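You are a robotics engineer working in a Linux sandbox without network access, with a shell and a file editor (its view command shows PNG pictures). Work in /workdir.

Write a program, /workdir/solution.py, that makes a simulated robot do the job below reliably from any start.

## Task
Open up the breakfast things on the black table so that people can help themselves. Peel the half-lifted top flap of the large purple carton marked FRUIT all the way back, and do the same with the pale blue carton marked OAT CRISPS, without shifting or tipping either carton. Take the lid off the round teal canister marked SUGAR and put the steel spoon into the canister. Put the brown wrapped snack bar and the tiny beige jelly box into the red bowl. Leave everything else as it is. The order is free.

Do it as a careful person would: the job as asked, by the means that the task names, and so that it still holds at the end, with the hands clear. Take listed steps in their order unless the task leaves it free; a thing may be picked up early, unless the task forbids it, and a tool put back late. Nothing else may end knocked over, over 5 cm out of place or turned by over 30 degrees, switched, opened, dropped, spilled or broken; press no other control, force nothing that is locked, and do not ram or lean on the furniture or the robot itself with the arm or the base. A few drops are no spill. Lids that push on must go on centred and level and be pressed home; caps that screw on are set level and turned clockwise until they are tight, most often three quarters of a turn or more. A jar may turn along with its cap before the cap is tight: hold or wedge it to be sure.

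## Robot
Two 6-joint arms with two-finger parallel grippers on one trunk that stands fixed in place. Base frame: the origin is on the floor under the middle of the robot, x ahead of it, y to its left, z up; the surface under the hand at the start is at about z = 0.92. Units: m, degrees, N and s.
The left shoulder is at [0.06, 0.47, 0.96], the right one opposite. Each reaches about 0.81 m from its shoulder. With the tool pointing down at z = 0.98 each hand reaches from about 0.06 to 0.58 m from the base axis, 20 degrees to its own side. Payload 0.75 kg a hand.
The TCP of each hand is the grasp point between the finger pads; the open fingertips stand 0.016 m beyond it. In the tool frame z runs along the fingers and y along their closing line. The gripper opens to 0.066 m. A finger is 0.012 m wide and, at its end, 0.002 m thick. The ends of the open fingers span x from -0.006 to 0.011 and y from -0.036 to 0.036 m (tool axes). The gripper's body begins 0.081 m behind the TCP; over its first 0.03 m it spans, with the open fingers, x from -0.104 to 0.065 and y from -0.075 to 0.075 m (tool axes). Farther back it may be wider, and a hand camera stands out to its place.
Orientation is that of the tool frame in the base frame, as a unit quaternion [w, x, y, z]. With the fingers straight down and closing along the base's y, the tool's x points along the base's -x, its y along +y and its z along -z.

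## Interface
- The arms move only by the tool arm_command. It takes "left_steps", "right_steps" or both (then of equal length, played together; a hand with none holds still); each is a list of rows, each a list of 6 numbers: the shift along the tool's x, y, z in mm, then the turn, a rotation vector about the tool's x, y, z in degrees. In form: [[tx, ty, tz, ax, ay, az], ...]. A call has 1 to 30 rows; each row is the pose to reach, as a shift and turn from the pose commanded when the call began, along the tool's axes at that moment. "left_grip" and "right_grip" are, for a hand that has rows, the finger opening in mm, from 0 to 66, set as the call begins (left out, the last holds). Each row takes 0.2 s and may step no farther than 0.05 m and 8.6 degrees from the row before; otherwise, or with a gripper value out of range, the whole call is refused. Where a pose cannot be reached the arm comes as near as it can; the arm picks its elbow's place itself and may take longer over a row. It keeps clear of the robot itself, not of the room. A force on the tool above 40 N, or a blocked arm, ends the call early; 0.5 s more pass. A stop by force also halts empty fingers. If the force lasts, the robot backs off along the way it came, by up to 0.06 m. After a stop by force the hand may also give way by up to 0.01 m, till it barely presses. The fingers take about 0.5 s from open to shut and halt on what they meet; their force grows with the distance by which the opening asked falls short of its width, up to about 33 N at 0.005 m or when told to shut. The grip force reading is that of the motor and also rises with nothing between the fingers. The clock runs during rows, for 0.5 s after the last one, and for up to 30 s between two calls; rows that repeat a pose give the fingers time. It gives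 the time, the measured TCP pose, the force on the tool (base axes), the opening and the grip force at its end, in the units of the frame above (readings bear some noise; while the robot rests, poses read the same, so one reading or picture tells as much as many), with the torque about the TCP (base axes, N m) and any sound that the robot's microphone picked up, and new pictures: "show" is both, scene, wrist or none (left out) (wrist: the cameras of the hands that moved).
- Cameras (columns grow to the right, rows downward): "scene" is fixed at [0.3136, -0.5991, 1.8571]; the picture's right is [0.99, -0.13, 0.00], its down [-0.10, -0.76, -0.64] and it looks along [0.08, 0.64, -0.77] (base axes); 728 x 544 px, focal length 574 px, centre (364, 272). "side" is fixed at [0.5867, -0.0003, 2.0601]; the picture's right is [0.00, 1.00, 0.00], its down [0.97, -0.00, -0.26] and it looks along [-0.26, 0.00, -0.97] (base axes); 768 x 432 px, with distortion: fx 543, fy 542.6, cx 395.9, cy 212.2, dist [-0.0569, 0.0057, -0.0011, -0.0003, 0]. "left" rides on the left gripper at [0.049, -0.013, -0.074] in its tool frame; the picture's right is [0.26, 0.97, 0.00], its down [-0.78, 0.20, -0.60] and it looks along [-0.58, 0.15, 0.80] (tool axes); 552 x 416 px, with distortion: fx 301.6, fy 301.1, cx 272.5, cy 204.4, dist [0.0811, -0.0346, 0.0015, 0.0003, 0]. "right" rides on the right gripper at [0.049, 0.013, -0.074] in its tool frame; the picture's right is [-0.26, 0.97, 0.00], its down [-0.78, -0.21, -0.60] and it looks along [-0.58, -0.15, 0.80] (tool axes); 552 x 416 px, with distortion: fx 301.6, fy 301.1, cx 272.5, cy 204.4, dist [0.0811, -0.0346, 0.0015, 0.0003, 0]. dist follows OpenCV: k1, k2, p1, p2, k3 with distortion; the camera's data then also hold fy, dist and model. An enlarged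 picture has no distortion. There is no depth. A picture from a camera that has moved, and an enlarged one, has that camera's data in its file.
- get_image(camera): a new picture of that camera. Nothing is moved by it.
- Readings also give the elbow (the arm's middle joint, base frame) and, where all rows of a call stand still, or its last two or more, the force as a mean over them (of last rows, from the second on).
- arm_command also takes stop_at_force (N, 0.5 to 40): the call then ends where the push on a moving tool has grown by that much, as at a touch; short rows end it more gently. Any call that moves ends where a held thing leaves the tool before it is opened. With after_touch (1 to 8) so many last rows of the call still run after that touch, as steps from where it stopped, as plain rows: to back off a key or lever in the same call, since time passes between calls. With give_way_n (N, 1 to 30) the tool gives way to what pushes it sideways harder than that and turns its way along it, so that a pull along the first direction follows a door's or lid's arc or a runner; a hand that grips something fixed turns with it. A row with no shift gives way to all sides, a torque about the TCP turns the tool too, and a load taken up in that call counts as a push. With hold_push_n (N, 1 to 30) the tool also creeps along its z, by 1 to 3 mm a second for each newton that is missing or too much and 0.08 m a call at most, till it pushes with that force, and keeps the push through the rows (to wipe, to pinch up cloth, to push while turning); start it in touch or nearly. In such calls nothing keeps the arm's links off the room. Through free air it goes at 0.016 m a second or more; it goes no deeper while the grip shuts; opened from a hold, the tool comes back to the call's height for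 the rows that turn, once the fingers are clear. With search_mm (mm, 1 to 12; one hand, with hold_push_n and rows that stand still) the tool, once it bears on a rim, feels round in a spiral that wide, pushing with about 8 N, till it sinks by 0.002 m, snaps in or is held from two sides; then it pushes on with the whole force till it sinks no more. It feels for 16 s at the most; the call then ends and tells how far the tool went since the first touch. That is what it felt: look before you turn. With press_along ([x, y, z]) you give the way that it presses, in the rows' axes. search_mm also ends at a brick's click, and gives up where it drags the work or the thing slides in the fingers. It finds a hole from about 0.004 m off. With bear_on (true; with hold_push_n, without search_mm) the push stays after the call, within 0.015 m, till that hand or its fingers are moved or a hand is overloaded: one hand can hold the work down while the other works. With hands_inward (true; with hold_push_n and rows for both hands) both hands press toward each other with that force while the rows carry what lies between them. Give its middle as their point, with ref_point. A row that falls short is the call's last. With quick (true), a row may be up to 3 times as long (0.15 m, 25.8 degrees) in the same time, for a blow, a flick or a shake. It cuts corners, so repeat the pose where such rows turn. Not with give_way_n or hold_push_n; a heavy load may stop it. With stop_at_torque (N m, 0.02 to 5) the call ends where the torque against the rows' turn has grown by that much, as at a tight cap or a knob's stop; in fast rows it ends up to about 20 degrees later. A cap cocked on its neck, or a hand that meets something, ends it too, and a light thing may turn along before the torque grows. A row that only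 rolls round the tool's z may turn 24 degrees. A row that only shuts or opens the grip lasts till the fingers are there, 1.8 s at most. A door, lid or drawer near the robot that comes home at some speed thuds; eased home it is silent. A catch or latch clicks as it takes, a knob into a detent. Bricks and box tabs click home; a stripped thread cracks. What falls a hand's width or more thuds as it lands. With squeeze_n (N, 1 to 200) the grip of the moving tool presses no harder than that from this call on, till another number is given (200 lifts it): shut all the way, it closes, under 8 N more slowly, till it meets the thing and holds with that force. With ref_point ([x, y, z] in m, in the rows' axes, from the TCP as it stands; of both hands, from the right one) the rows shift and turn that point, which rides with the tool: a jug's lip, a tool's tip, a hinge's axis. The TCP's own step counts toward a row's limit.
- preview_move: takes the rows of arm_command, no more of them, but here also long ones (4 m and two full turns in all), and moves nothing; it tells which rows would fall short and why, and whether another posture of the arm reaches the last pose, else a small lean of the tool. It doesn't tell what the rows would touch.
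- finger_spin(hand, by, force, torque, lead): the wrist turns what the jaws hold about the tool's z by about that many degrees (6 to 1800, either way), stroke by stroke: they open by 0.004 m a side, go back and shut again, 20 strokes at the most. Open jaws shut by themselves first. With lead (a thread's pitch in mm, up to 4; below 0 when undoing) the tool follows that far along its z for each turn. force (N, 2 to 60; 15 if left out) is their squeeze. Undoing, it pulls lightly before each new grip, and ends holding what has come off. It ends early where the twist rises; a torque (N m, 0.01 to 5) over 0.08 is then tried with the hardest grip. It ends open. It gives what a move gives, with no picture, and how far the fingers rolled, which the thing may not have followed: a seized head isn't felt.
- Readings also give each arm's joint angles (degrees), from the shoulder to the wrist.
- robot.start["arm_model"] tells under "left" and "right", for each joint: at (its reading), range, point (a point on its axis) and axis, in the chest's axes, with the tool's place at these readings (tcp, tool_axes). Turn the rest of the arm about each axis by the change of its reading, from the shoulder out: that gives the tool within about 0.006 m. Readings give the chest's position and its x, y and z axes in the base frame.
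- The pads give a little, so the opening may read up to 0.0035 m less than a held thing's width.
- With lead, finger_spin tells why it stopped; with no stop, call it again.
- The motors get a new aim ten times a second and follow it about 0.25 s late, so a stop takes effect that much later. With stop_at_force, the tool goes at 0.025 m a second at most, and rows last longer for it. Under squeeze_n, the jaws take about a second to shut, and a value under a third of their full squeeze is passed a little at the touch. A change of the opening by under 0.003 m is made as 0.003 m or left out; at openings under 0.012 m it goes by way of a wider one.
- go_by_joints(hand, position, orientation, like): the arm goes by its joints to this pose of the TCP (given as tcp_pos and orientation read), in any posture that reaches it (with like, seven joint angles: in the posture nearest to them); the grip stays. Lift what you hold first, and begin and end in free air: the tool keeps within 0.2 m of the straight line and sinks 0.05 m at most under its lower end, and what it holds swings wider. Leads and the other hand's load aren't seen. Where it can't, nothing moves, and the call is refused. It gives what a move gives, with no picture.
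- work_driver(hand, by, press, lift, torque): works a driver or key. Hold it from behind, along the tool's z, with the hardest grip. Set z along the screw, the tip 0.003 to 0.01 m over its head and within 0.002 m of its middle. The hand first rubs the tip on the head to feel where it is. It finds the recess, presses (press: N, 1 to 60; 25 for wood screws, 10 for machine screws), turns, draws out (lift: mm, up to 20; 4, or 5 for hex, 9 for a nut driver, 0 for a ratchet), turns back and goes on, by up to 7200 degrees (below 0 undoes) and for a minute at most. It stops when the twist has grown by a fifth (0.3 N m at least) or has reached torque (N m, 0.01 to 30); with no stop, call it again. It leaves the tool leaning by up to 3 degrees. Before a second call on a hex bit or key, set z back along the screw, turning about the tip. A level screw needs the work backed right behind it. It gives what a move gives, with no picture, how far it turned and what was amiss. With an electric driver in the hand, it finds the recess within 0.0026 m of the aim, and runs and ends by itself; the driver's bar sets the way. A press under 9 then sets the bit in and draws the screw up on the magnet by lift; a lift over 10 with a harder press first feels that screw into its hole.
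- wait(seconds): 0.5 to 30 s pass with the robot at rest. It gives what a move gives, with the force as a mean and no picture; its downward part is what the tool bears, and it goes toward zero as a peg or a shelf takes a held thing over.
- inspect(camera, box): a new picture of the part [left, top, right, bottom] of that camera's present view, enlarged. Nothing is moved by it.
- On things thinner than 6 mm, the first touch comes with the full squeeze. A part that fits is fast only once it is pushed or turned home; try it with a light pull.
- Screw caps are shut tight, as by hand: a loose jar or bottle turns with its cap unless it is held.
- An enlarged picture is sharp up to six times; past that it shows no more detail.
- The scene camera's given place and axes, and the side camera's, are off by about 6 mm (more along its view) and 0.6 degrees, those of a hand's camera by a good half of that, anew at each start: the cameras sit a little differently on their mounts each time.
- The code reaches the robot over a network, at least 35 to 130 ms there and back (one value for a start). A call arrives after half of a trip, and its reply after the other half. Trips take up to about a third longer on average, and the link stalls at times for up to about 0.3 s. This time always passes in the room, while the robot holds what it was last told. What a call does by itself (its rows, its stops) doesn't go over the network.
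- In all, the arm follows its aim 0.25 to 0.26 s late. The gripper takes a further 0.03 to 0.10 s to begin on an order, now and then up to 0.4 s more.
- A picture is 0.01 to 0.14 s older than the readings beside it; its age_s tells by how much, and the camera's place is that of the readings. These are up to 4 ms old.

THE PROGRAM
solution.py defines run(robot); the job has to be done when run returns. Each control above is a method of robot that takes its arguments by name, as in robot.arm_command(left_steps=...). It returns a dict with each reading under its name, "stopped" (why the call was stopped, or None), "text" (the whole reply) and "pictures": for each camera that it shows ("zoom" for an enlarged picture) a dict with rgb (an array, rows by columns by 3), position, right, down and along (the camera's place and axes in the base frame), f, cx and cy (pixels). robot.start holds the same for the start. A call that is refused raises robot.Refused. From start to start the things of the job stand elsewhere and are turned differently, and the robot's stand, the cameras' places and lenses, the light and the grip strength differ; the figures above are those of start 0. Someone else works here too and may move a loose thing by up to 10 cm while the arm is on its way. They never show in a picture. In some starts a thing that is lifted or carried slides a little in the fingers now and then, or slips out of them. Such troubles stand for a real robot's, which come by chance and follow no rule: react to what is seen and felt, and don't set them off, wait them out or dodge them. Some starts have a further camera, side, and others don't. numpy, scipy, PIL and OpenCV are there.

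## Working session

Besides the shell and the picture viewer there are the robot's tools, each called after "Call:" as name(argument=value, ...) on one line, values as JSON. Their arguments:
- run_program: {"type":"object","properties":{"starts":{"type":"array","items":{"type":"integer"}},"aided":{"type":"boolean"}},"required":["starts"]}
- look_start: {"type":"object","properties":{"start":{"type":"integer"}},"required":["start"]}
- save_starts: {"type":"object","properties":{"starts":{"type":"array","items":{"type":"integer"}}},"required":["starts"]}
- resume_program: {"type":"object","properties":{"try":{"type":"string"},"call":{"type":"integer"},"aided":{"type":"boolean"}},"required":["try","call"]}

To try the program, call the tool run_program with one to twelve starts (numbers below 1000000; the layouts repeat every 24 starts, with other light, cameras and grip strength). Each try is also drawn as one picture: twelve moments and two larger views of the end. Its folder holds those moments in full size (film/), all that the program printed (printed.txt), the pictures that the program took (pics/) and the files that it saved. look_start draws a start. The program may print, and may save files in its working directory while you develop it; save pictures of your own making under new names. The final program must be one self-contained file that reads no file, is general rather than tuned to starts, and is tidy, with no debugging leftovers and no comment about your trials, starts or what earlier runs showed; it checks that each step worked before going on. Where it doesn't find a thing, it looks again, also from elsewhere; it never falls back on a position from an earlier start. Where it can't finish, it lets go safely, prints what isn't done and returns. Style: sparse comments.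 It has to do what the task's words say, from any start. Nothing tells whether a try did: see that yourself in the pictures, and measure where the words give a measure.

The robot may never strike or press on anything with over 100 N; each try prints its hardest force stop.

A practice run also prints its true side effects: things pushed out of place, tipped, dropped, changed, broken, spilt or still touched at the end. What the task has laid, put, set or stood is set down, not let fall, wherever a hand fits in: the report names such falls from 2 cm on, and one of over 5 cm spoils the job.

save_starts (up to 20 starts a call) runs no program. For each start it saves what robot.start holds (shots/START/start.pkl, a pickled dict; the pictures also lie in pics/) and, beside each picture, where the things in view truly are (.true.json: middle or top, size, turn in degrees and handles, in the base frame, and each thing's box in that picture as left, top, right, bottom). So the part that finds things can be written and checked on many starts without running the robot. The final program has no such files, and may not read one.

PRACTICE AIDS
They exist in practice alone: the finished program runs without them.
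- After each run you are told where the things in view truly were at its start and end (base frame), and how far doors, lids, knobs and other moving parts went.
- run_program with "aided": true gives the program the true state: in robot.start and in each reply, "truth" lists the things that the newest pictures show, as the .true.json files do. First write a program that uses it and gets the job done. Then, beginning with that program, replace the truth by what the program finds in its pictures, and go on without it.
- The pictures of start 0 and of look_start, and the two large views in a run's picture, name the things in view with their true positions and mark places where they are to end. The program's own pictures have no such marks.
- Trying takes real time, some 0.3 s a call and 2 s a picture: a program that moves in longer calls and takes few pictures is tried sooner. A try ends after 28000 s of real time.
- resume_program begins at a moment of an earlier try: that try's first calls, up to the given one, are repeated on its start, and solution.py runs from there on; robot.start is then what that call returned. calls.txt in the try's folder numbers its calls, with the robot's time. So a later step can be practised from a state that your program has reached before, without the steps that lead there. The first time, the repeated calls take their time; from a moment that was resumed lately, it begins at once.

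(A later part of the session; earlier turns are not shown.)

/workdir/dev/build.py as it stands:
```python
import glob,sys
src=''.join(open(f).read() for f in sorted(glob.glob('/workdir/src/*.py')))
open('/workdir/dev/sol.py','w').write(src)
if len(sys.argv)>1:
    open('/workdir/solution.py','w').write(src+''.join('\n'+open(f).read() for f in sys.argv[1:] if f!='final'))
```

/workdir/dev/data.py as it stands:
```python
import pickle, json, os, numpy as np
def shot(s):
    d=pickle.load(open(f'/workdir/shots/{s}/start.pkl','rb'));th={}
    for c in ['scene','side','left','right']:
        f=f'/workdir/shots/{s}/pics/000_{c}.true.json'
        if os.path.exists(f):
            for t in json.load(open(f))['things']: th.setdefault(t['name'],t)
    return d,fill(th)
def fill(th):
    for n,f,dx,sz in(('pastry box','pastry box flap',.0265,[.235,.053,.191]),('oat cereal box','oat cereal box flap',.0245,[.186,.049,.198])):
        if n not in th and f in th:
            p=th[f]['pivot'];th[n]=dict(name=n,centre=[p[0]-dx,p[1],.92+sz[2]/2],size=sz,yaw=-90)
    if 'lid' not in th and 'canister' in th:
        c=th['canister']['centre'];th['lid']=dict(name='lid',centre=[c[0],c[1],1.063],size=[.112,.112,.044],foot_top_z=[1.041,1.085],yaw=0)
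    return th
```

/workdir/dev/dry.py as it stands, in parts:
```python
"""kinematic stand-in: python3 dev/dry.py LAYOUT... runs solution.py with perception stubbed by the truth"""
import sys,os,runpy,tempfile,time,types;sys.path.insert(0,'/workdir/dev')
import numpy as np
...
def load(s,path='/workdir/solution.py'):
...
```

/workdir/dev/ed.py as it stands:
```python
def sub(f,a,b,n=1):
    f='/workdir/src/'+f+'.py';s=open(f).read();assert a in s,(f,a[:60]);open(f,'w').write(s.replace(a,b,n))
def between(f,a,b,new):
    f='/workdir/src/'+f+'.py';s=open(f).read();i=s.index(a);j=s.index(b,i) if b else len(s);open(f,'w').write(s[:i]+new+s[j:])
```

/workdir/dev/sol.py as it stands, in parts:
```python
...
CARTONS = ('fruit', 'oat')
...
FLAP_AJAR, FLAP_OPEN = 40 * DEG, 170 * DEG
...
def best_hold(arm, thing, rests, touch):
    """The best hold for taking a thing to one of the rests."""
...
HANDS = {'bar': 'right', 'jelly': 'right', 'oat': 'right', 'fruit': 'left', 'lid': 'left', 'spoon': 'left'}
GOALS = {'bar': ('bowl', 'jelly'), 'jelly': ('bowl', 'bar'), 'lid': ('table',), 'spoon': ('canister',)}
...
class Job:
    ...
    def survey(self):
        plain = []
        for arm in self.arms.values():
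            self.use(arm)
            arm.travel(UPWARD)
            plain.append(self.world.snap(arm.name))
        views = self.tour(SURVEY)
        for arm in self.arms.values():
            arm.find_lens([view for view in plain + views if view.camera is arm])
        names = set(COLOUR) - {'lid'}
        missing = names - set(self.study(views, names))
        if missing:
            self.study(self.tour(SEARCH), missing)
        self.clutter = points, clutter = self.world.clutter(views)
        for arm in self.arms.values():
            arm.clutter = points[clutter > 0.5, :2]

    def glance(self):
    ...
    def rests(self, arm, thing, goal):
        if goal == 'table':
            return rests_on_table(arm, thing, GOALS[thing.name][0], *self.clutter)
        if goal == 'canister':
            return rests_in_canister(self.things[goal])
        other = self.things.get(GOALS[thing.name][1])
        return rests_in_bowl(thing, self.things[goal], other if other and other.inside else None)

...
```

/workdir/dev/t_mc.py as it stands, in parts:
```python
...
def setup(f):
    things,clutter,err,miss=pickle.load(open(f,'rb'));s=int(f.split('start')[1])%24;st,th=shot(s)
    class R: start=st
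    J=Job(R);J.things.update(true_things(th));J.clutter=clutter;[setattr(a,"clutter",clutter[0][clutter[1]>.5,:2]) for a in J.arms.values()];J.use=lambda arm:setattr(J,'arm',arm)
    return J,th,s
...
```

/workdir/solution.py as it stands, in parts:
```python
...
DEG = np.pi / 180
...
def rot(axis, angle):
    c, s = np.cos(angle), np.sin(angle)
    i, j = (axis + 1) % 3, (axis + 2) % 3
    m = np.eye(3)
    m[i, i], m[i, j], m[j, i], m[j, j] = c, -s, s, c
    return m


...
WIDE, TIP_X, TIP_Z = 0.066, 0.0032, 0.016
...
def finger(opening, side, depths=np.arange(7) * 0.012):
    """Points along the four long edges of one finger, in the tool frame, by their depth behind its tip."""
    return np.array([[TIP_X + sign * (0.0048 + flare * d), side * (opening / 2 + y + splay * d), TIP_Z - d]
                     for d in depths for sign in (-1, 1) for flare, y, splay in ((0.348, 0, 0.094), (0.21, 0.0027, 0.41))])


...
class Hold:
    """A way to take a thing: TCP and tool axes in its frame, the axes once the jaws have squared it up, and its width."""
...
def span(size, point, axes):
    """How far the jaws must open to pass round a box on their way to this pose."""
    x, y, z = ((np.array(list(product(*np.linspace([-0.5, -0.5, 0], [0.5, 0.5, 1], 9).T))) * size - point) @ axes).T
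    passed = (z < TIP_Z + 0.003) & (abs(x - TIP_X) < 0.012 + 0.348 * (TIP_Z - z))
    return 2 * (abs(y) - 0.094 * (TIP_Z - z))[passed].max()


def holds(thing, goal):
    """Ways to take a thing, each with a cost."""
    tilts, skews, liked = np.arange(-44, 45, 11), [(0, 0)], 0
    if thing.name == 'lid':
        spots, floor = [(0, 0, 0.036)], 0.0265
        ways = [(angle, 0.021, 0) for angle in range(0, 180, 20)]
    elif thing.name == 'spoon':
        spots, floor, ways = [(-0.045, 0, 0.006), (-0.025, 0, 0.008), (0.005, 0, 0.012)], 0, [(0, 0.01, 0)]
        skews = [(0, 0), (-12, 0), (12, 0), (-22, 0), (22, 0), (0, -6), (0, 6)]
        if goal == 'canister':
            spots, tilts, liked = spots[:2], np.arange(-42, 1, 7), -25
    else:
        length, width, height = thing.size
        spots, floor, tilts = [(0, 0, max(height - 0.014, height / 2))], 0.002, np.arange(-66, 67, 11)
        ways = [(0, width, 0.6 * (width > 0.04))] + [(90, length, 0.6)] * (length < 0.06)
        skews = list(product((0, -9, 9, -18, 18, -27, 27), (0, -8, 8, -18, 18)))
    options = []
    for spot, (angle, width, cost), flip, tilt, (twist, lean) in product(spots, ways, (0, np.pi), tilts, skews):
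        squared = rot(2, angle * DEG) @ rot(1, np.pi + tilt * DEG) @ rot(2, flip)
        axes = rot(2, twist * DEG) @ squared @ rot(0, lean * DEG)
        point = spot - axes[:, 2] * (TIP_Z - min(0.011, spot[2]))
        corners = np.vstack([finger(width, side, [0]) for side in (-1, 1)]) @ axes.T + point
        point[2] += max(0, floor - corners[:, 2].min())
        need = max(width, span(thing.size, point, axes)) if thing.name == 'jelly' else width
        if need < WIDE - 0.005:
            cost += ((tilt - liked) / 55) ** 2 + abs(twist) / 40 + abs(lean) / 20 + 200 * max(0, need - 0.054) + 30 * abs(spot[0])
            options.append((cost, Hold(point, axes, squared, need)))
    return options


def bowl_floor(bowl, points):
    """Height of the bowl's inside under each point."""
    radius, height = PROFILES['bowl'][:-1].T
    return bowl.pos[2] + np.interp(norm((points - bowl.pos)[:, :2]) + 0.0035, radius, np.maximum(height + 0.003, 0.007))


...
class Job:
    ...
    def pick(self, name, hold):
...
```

```bash
cd /workdir; export OMP_NUM_THREADS=1; python3 - <<'E'
import sys;sys.path.insert(0,'/workdir/dev')
from ed import *
between('h_plan','def holds','def bowl_floor','''def holds(thing, goal):
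    """Ways to take a thing, each with a cost. The spots on it are given as cost, x and z."""
    tilts, skews, liked = np.arange(-44, 45, 11), [(0, 0)], 0
    if thing.name == 'lid':
        spots, floor = [(0, 0, 0.036)], 0.0265
        ways = [(angle, 0.021, 0) for angle in range(0, 180, 20)]
    elif thing.name == 'spoon':
        spots, floor, ways = [(1.35, -0.045, 0.006), (0.75, -0.025, 0.008), (0.15, 0.005, 0.012), (2, 0.02, 0.015)], 0, [(0, 0.01, 0)]
        skews = [(0, 0), (-12, 0), (12, 0), (-22, 0), (22, 0), (0, -6), (0, 6)]
        if goal == 'canister':
            spots, tilts, liked = spots[:2], np.arange(-42, 1, 7), -25
    else:
        length, width, height = thing.size
        spots = [(3 * abs(side), side * length / 4, max(height - 0.014, height / 2)) for side in (0, -1, 1)]
        floor, tilts = 0.002, np.arange(-66, 67, 11)
        ways = [(0, width, 0.6 * (width > 0.04))] + [(90, length, 0.6)] * (length < 0.06)
        skews = list(product((0, -9, 9, -18, 18, -27, 27), (0, -8, 8, -18, 18)))
    options = []
    for (angle, width, base), flip, tilt, (twist, lean) in product(ways, (0, np.pi), tilts, skews):
        squared = rot(2, angle * DEG) @ rot(1, np.pi + tilt * DEG) @ rot(2, flip)
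        axes = rot(2, twist * DEG) @ squared @ rot(0, lean * DEG)
        lowest = (np.vstack([finger(width, side, [0]) for side in (-1, 1)]) @ axes[2]).min()
        for cost, x, z in spots:
            point = [x, 0, z] - axes[:, 2] * (TIP_Z - min(0.011, z))
            point[2] = max(point[2], floor - lowest)
            need = max(width, span(thing.size, point, axes)) if thing.name == 'jelly' else width
            if need < WIDE - 0.005:
                cost += base + ((tilt - liked) / 55) ** 2 + abs(twist) / 40 + abs(lean) / 20 + 200 * max(0, need - 0.054)
                options.append((cost, Hold(point, axes, squared, need)))
    return options


''')
sub('h_plan','''    x, y, z = ((np.array(list(product(*np.linspace([-0.5, -0.5, 0], [0.5, 0.5, 1], 9).T))) * size - point) @ axes).T
''','''    x, y, z = ((np.mgrid[-0.5:0.5:9j, -0.5:0.5:9j, 0:1:9j].reshape(3, -1).T * size - point) @ axes).T
''')
E
python3 dev/build.py final; cd dev; python3 dry_mc.py 20,318,487,481,372,460,331,301 | cut -c1-200; cat > t_same.py <<'E'
"""are the holds chosen in the 24 layouts the same as in final_v3?"""
from dry import *
import io,contextlib
def two(s):
    L=[]
    for path in('/workdir/dev/final_v3.py','/workdir/solution.py'):
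        G,R,T=load(s,path);log=[];pick=G['Job'].pick;fl=G['Job'].open_flap
        if 'v3' in path:
            cl=G['World'].clutter
            def old(W,v,r):
                from scipy import ndimage
                P,C=cl(W,v);d=np.hypot(*np.mgrid[-7:8,-7:8])<6.65;return P,ndimage.correlate(C,d/d.sum())
            G['World'].clutter=old
        def pk(j,n,h): log.append((n,*np.round(h.point*1e3),*np.round(h.axes[:,2],2)));pick(j,n,h)
        def f(j,n,st): log.append((n,*np.round(st,2)));fl(j,n,st)
        G['Job'].pick=pk;G['Job'].open_flap=f;o=io.StringIO()
        with contextlib.redirect_stdout(o): G['run'](R)
        L.append([' '.join(map(str,x)) for x in log]+[o.getvalue().strip()])
    return 'L%d '%s+'; '.join(a+' -> '+b for a,b in zip(*L) if a!=b)
from multiprocessing import Pool
for o in Pool(2).imap(two,range(24)): print(o,flush=True)
E
timeout 450 python3 t_same.py
```

```text
20 t16 br jr ll sl | All done.
318 t10 br jr ll sl | All done.
487 t11 br jr ll sl | All done.
481 t17 br jr ll sl sl | All done.
372 t34 br jr ll sl sl | All done.
460 t21 br jr ll sl sl | All done.
331 t10 br jr ll sl | All done.
301 t11 br jr ll sl | All done.
L0 oat -0.06 0.25 -> oat -0.06 0.4
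L1 oat -0.06 0.51 -> oat -0.06 0.4
L2 oat -0.06 0.51 -> oat -0.06 0.4
L3 spoon -30.0 0.0 15.0 0.57 0.0 -0.82 -> spoon -29.0 0.0 18.0 0.47 0.0 -0.88
L4 oat -0.06 0.25 -> oat -0.06 0.39; spoon -30.0 0.0 15.0 0.57 0.0 -0.82 -> spoon -30.0 0.0 18.0 0.57 0.0 -0.82
L5 
L6 fruit 0.06 -0.2 -> fruit 0.06 -0.32; spoon -30.0 0.0 15.0 0.57 0.0 -0.82 -> spoon -29.0 0.0 18.0 0.47 0.0 -0.88
L7 fruit 0.06 -0.22 -> fruit 0.06 -0.35; spoon -30.0 2.0 14.0 0.62 -0.25 -0.74 -> spoon -30.0 2.0 17.0 0.62 -0.25 -0.74
L8 
L9 
L10 
L11 fruit 0.06 -0.2 -> fruit 0.06 -0.32; spoon -30.0 0.0 15.0 0.57 0.0 -0.82 -> spoon -29.0 1.0 18.0 0.46 -0.1 -0.88
L12 
L13 
L14 fruit 0.06 -0.21 -> fruit 0.06 -0.33
L15 
L16 
L17 spoon -30.0 0.0 15.0 0.57 0.0 -0.82 -> spoon -29.0 0.0 15.0 0.47 0.0 -0.88
L18 spoon -30.0 0.0 15.0 0.57 0.0 -0.82 -> spoon -29.0 0.0 18.0 0.47 0.0 -0.88
L19 
L20 
L21 oat -0.06 0.21 -> oat -0.06 0.33
L22 spoon -29.0 1.0 15.0 0.56 -0.12 -0.82 -> spoon -27.0 0.0 17.0 0.24 0.0 -0.97
L23 spoon -29.0 1.0 15.0 0.56 -0.12 -0.82 -> spoon -29.0 1.0 18.0 0.56 -0.12 -0.82
```

```bash
cd /workdir; export OMP_NUM_THREADS=1; python3 - <<'E'
import sys;sys.path.insert(0,'/workdir/dev')
from ed import *
sub('i_job','''            arm.clutter = points[clutter > 0.5, :2]
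''','''            arm.clutter = points[(clutter > 0.5) & (points[..., 0] > 0.35), :2]  # nearer than this it is the floor
''')
E
python3 dev/build.py final; cd dev; sed -i 's/clutter\[0\]\[clutter\[1\]>.5,:2\]/clutter[0][(clutter[1]>.5)\&(clutter[0][...,0]>.35),:2]/' t_mc.py; cat > t_dip.py <<'E'
"""real clutter maps: does the dip cost change the ordinary holds?"""
from t_mc import *
def two(f):
    L=[]
    for use in(0,1):
        J,th,s=setup(f);log=[]
        if not use:
            for a in J.arms.values(): a.clutter=np.zeros((0,2))
        for n in('bar','jelly','spoon'):
            if n=='spoon':
                for c in CARTONS: J.things[c].flap=FLAP_OPEN
                J.things['canister'].covered=False
            t=J.things[n];arm=J.arms[HANDS[n]];h=best_hold(arm,t,J.rests(arm,t,GOALS[n][0]),GOALS[n]);J.things.pop(n)
            log.append(n+(' %s %s'%((h.point*1e3).round(),h.axes[:,2].round(2)) if h else ' none'))
        L.append(log)
    return f[8:]+' '+'; '.join(a+' -> '+b for a,b in zip(*L) if a!=b or 'none' in a or abs(float(b.split('[')[1].split()[0]))>11.5 and 'spoon' not in b)
for o in Pool(2).imap(two,sorted(glob.glob('/tmp/sv/03[89]*'))): print(o,flush=True)
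E
timeout 570 python3 t_dip.py
```

```text
038_start116 
038_start120 
038_start121 spoon [-30.   0.  15.] [ 0.57  0.   -0.82] -> spoon [-29.   0.  15.] [ 0.47  0.   -0.88]
038_start124 
038_start125 
038_start126 
038_start127 
038_start128 
038_start129 
038_start130 
038_start131 
038_start132 spoon [-30.   0.  15.] [ 0.57  0.   -0.82] -> spoon [-29.   0.  15.] [ 0.47  0.   -0.88]
039_start133 
039_start134 
039_start135 
039_start136 
039_start137 
039_start138 
039_start139 
039_start140 
039_start141 jelly none -> jelly none
039_start142 
039_start143 
039_start144 
```

```bash
cd /workdir && ls && ls dev && python3 dev/build.py final && wc solution.py && diff <(cat dev/final_v3.py) solution.py | head -400
```

```text
__pycache__
dev
pics
runs
shots
solution.py
src
start0
view
build.py
cams16.pkl
cams17.pkl
chain.out
chain.py
cmds.py
data.py
dry.py
dry_mc.py
dry_mv.py
e1.py
e10.py
e11.py
e12.py
e13.py
e14.py
e15.py
e16.py
e17.py
e2.py
e3.py
e4.py
e5.py
e6.py
e7.py
e8.py
e9.py
ed.py
ends.py
errmodel.py
errmodel2.py
errmodel3.py
errmodel4.py
errmodel5.py
final_v1.py
final_v2.py
final_v3.py
fing.py
fing2.py
flap2.py
flapcmp.py
flapfit.py
flaplog.pkl
flaplog.py
flapopt.py
flapsim.py
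hang.pkl
held.pkl
held.py
ik.py
jt.py
kin.py
lagfit.py
lagfit2.py
layout.py
lensdata.py
lib0.py
model_cams.pkl
model_params.pkl
mont.py
mounts.pkl
moves.py
obs.pkl
ov.py
pics.py
play.py
pnp.py
poses.py
pushes.pkl
rec.py
rep.py
replay.py
shape.out
shape.py
shape2.py
sol.py
src_v2
src_v3
survey.py
t.py
t_a.py
t_all.py
t_az.py
t_b.py
t_cams.py
t_cast.py
t_cl.py
t_dense.py
t_depth.py
t_dip.py
t_disc.py
t_e.py
t_end.py
t_est.py
t_f.py
t_fixed.py
t_flap.py
t_flapest.py
t_flapest2.py
t_flapest3.py
t_flapest4.py
t_free.py
t_free2.py
t_free3.py
t_free4.py
t_gap.py
t_hang.py
t_hang2.py
t_hang3.py
t_hold.py
t_jelly.py
t_jit.py
t_land.py
t_lens.py
t_lens2.py
t_lens3.py
t_lens4.py
t_lid.py
t_lidon.py
t_loc.py
t_map.py
t_margin.py
t_marks.py
t_mc.py
t_mv.py
t_mv2.py
t_pitch.py
t_pivot.py
t_plan.py
t_push.py
t_push2.py
t_push3.py
t_push4.py
t_same.py
t_shape.py
t_shape2.py
t_shape3.py
t_spoon.py
t_spoon2.py
t_spoon3.py
t_spoon4.py
t_spoon5.py
t_spoonhold.py
t_streak.py
t_streak2.py
t_streak3.py
t_style.py
t_survey.py
t_tip.py
t_via.py
t_world.py
t_z.py
tex_left.npy
tex_right.npy
tr.py
truecam.pkl
truecam.py
truecam2.py
v1.py
v2.py
v3.py
v_held.py
wv.py
x_j.pkl
x_jm.pkl
x_jt.pkl
x_jtb.pkl
x_jtg.pkl
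x_jtm.pkl
x_jtmr.pkl
x_jts.pkl
x_jw.pkl
x_jwt.pkl
x_ntm.pkl
 1732 10632 88726 solution.py
520a521,523
> BODY = np.array([[0, y, -0.085, 0.026] for y in (-0.055, -0.028, 0, 0.028, 0.055)] + [[0.053, y, -0.084, 0.018] for y in (-0.015, 0.015)]
>                 + [[0.035, 0, -0.105, 0.022], [-0.008, 0, -0.118, 0.035], [-0.05, 0, -0.125, 0.02],
>                    [-0.088, 0, -0.118, 0.034], [0, 0, -0.16, 0.032], [0, 0, -0.2, 0.038]])
561,565c564
<     body = [[0, y, -0.085, 0.026] for y in (-0.055, -0.028, 0, 0.028, 0.055)]
<     body += [[0.053, y, -0.084, 0.018] for y in (-0.015, 0.015)]
<     body += [[0.035, 0, -0.105, 0.022], [-0.008, 0, -0.118, 0.035], [-0.05, 0, -0.125, 0.02],
<              [-0.088, 0, -0.118, 0.034], [0, 0, -0.16, 0.032], [0, 0, -0.2, 0.038]]
<     return np.vstack([np.c_[fingers, np.zeros(len(fingers))], body])
---
>     return np.vstack([np.c_[fingers, np.zeros(len(fingers))], BODY])
600c599
<         self.error, self.load = np.zeros(15), None
---
>         self.error, self.load, self.clutter = np.zeros(15), None, np.zeros((0, 2))
689a689,694
>     def dip(self, pos, axes):
>         """How far the gripper's body comes down into the height of a low thing, over cluttered parts of the table."""
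>         centres = BODY[:, :3] @ axes.T + pos
>         dips = [(TABLE + 0.037 + radius - centre[2], centre[:2], radius) for centre, radius in zip(centres, BODY[:, 3])]
>         return max((dip for dip, centre, radius in dips if dip > 0 and (norm(self.clutter - centre) < radius).any()), default=0)
> 
827c832
<         """Some postures above this one."""
---
>         """Some postures above and beside this one."""
831a837
>         found += [self.solve(*forward(self.base(), q + np.array([aside, -12, 0, 0, 0, 0]) * DEG)[:2]) for aside in (-10, 0, 10)]
1092,1093c1098,1099
<     def clutter(self, views, radius, cell=0.002):
<         """Points on the table's plane, and how unlike bare table a disc around each looks. Lone lines count little."""
---
>     def clutter(self, views, cell=0.002):
>         """Points on the table's plane, and how unlike bare table it looks at each. Lone lines count little."""
1108,1109c1114
<         disc = cv2.getStructuringElement(cv2.MORPH_ELLIPSE, (2 * int(radius / cell) + 1,) * 2)
<         return plane[::5, ::5], cv2.filter2D((0.4 * total + 0.2) / weights + dense, -1, disc / disc.sum())[::5, ::5]
---
>         return plane[::5, ::5], cv2.blur((0.4 * total + 0.2) / weights + dense, (5, 5))[::5, ::5]
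1147,1148c1152,1153
<     options = [(3 * y + 0.2 * share, (y * side, arm.bearing(carton.pos) * share))
<                for y, share in product((0.02, 0.04, 0.055), (0, 0.35, 0.7, 1))]
---
>     options = [(3 * y + 0.2 * share + (y > 0.06), (y * side, arm.bearing(carton.pos) * share))
>                for y, share in product((0.02, 0.04, 0.055, carton.size[1] * 0.38), (0, 0.35, 0.55, 0.7, 1))]
1195c1200
<     x, y, z = ((np.array(list(product(*np.linspace([-0.5, -0.5, 0], [0.5, 0.5, 1], 9).T))) * size - point) @ axes).T
---
>     x, y, z = ((np.mgrid[-0.5:0.5:9j, -0.5:0.5:9j, 0:1:9j].reshape(3, -1).T * size - point) @ axes).T
1201c1206
<     """Ways to take a thing, each with a cost."""
---
>     """Ways to take a thing, each with a cost. The spots on it are given as cost, x and z."""
1207c1212
<         spots, floor, ways = [(-0.045, 0, 0.006), (-0.025, 0, 0.008), (0.005, 0, 0.012)], 0, [(0, 0.01, 0)]
---
>         spots, floor, ways = [(1.35, -0.045, 0.006), (0.75, -0.025, 0.008), (0.15, 0.005, 0.012), (2, 0.02, 0.015)], 0, [(0, 0.01, 0)]
1213c1218,1219
<         spots, floor, tilts = [(0, 0, max(height - 0.014, height / 2))], 0.002, np.arange(-66, 67, 11)
---
>         spots = [(3 * abs(side), side * length / 4, max(height - 0.014, height / 2)) for side in (0, -1, 1)]
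>         floor, tilts = 0.002, np.arange(-66, 67, 11)
1217c1223
<     for spot, (angle, width, cost), flip, tilt, (twist, lean) in product(spots, ways, (0, np.pi), tilts, skews):
---
>     for (angle, width, base), flip, tilt, (twist, lean) in product(ways, (0, np.pi), tilts, skews):
1220,1226c1226,1233
<         point = spot - axes[:, 2] * (TIP_Z - min(0.011, spot[2]))
<         corners = np.vstack([finger(width, side, [0]) for side in (-1, 1)]) @ axes.T + point
<         point[2] += max(0, floor - corners[:, 2].min())
<         need = max(width, span(thing.size, point, axes)) if thing.name == 'jelly' else width
<         if need < WIDE - 0.005:
<             cost += ((tilt - liked) / 55) ** 2 + abs(twist) / 40 + abs(lean) / 20 + 200 * max(0, need - 0.054) + 30 * abs(spot[0])
<             options.append((cost, Hold(point, axes, squared, need)))
---
>         lowest = (np.vstack([finger(width, side, [0]) for side in (-1, 1)]) @ axes[2]).min()
>         for cost, x, z in spots:
>             point = [x, 0, z] - axes[:, 2] * (TIP_Z - min(0.011, z))
>             point[2] = max(point[2], floor - lowest)
>             need = max(width, span(thing.size, point, axes)) if thing.name == 'jelly' else width
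>             if need < WIDE - 0.005:
>                 cost += base + ((tilt - liked) / 55) ** 2 + abs(twist) / 40 + abs(lean) / 20 + 200 * max(0, need - 0.054)
>                 options.append((cost, Hold(point, axes, squared, need)))
1256,1257c1263,1264
< def rests_on_table(arm, thing, points, clutter):
<     """The freest places on the table. A thing that is to be taken up again needs room for the hand as well."""
---
> def rests_on_table(arm, thing, goal, points, clutter):
>     """The freest places on the table. A thing that is to go on to another goal has to be easy to take from there."""
1260,1261c1267,1268
<         balls = [(share * thing.size[0], 0.01, 0.03) for share in (-0.35, 0, 0.35)] + [(-0.07 * (thing.name == 'spoon'), 0.085, 0.07)]
<     crowding = []
---
>         balls = [(share * thing.size[0], 0.01, 0.03) for share in (-0.35, 0, 0.35)] + [(-0.06 * (thing.name == 'spoon'), 0.085, 0.055)]
>     crowding, cell = [], norm(points[0, 1] - points[0, 0])
1263c1270,1271
<         cost, centres = 25 * clutter * (height < 0.05), points.reshape(-1, 3) + UP * height
---
>         disc = np.hypot(*np.mgrid[-7:8, -7:8]) * cell < radius + 0.011
>         cost, centres = ndimage.correlate(clutter, 25 * disc / disc.sum()) * (height < 0.05), points.reshape(-1, 3) + UP * height
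1270c1278,1282
<     options, cell = [], norm(points[0, 1] - points[0, 0])
---
>     options, easy = [], sorted(holds(thing, goal), key=lambda option: option[0])[:12]
> 
>     def handy(laid):
>         return any(arm.room(hold.poses(laid), hand_balls(hold.opening), ('table', thing.name)) > 0.007 for _, hold in easy)
> 
1277c1289
<             if cost.min() < 12:
---
>             if cost.min() < 12 and (goal == 'table' or handy(replace(thing, pos=spot, yaw=yaw))):
1307c1319,1320
<         return squeeze_cost(min(arm.clearance(path, hand, touch[1:]), arm.clearance(path, load, touch) + 0.005), 0.002, 0.015)
---
>         gap = min(arm.clearance(path, hand, touch[1:]), arm.clearance(path, load, touch) + 0.005)
>         return squeeze_cost(gap, 0.002, 0.015) + 80 * arm.dip(*poses[1])
1327c1340
<         return cost if cost == np.inf else cost + best_rest(planner, thing, hold, rests, touch)[1] - least
---
>         return cost if cost == np.inf else cost + 80 * arm.dip(*poses[1]) + best_rest(planner, thing, hold, rests, touch)[1] - least
1413c1426,1428
<         self.clutter = self.world.clutter(views, 0.066)
---
>         self.clutter = points, clutter = self.world.clutter(views)
>         for arm in self.arms.values():
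>             arm.clutter = points[(clutter > 0.5) & (points[..., 0] > 0.35), :2]  # nearer than this it is the floor
1532c1547
<             return rests_on_table(arm, thing, *self.clutter)
---
>             return rests_on_table(arm, thing, GOALS[thing.name][0], *self.clutter)
```

```bash
cd /workdir && (time OMP_NUM_THREADS=1 python3 dev/dry.py 2>&1 | awk '{print $NF}' | sort | uniq -c) 2>&1 | tail -20
```

```text
     24 done.

real	2m45.580s
user	5m20.152s
sys	0m2.417s
```

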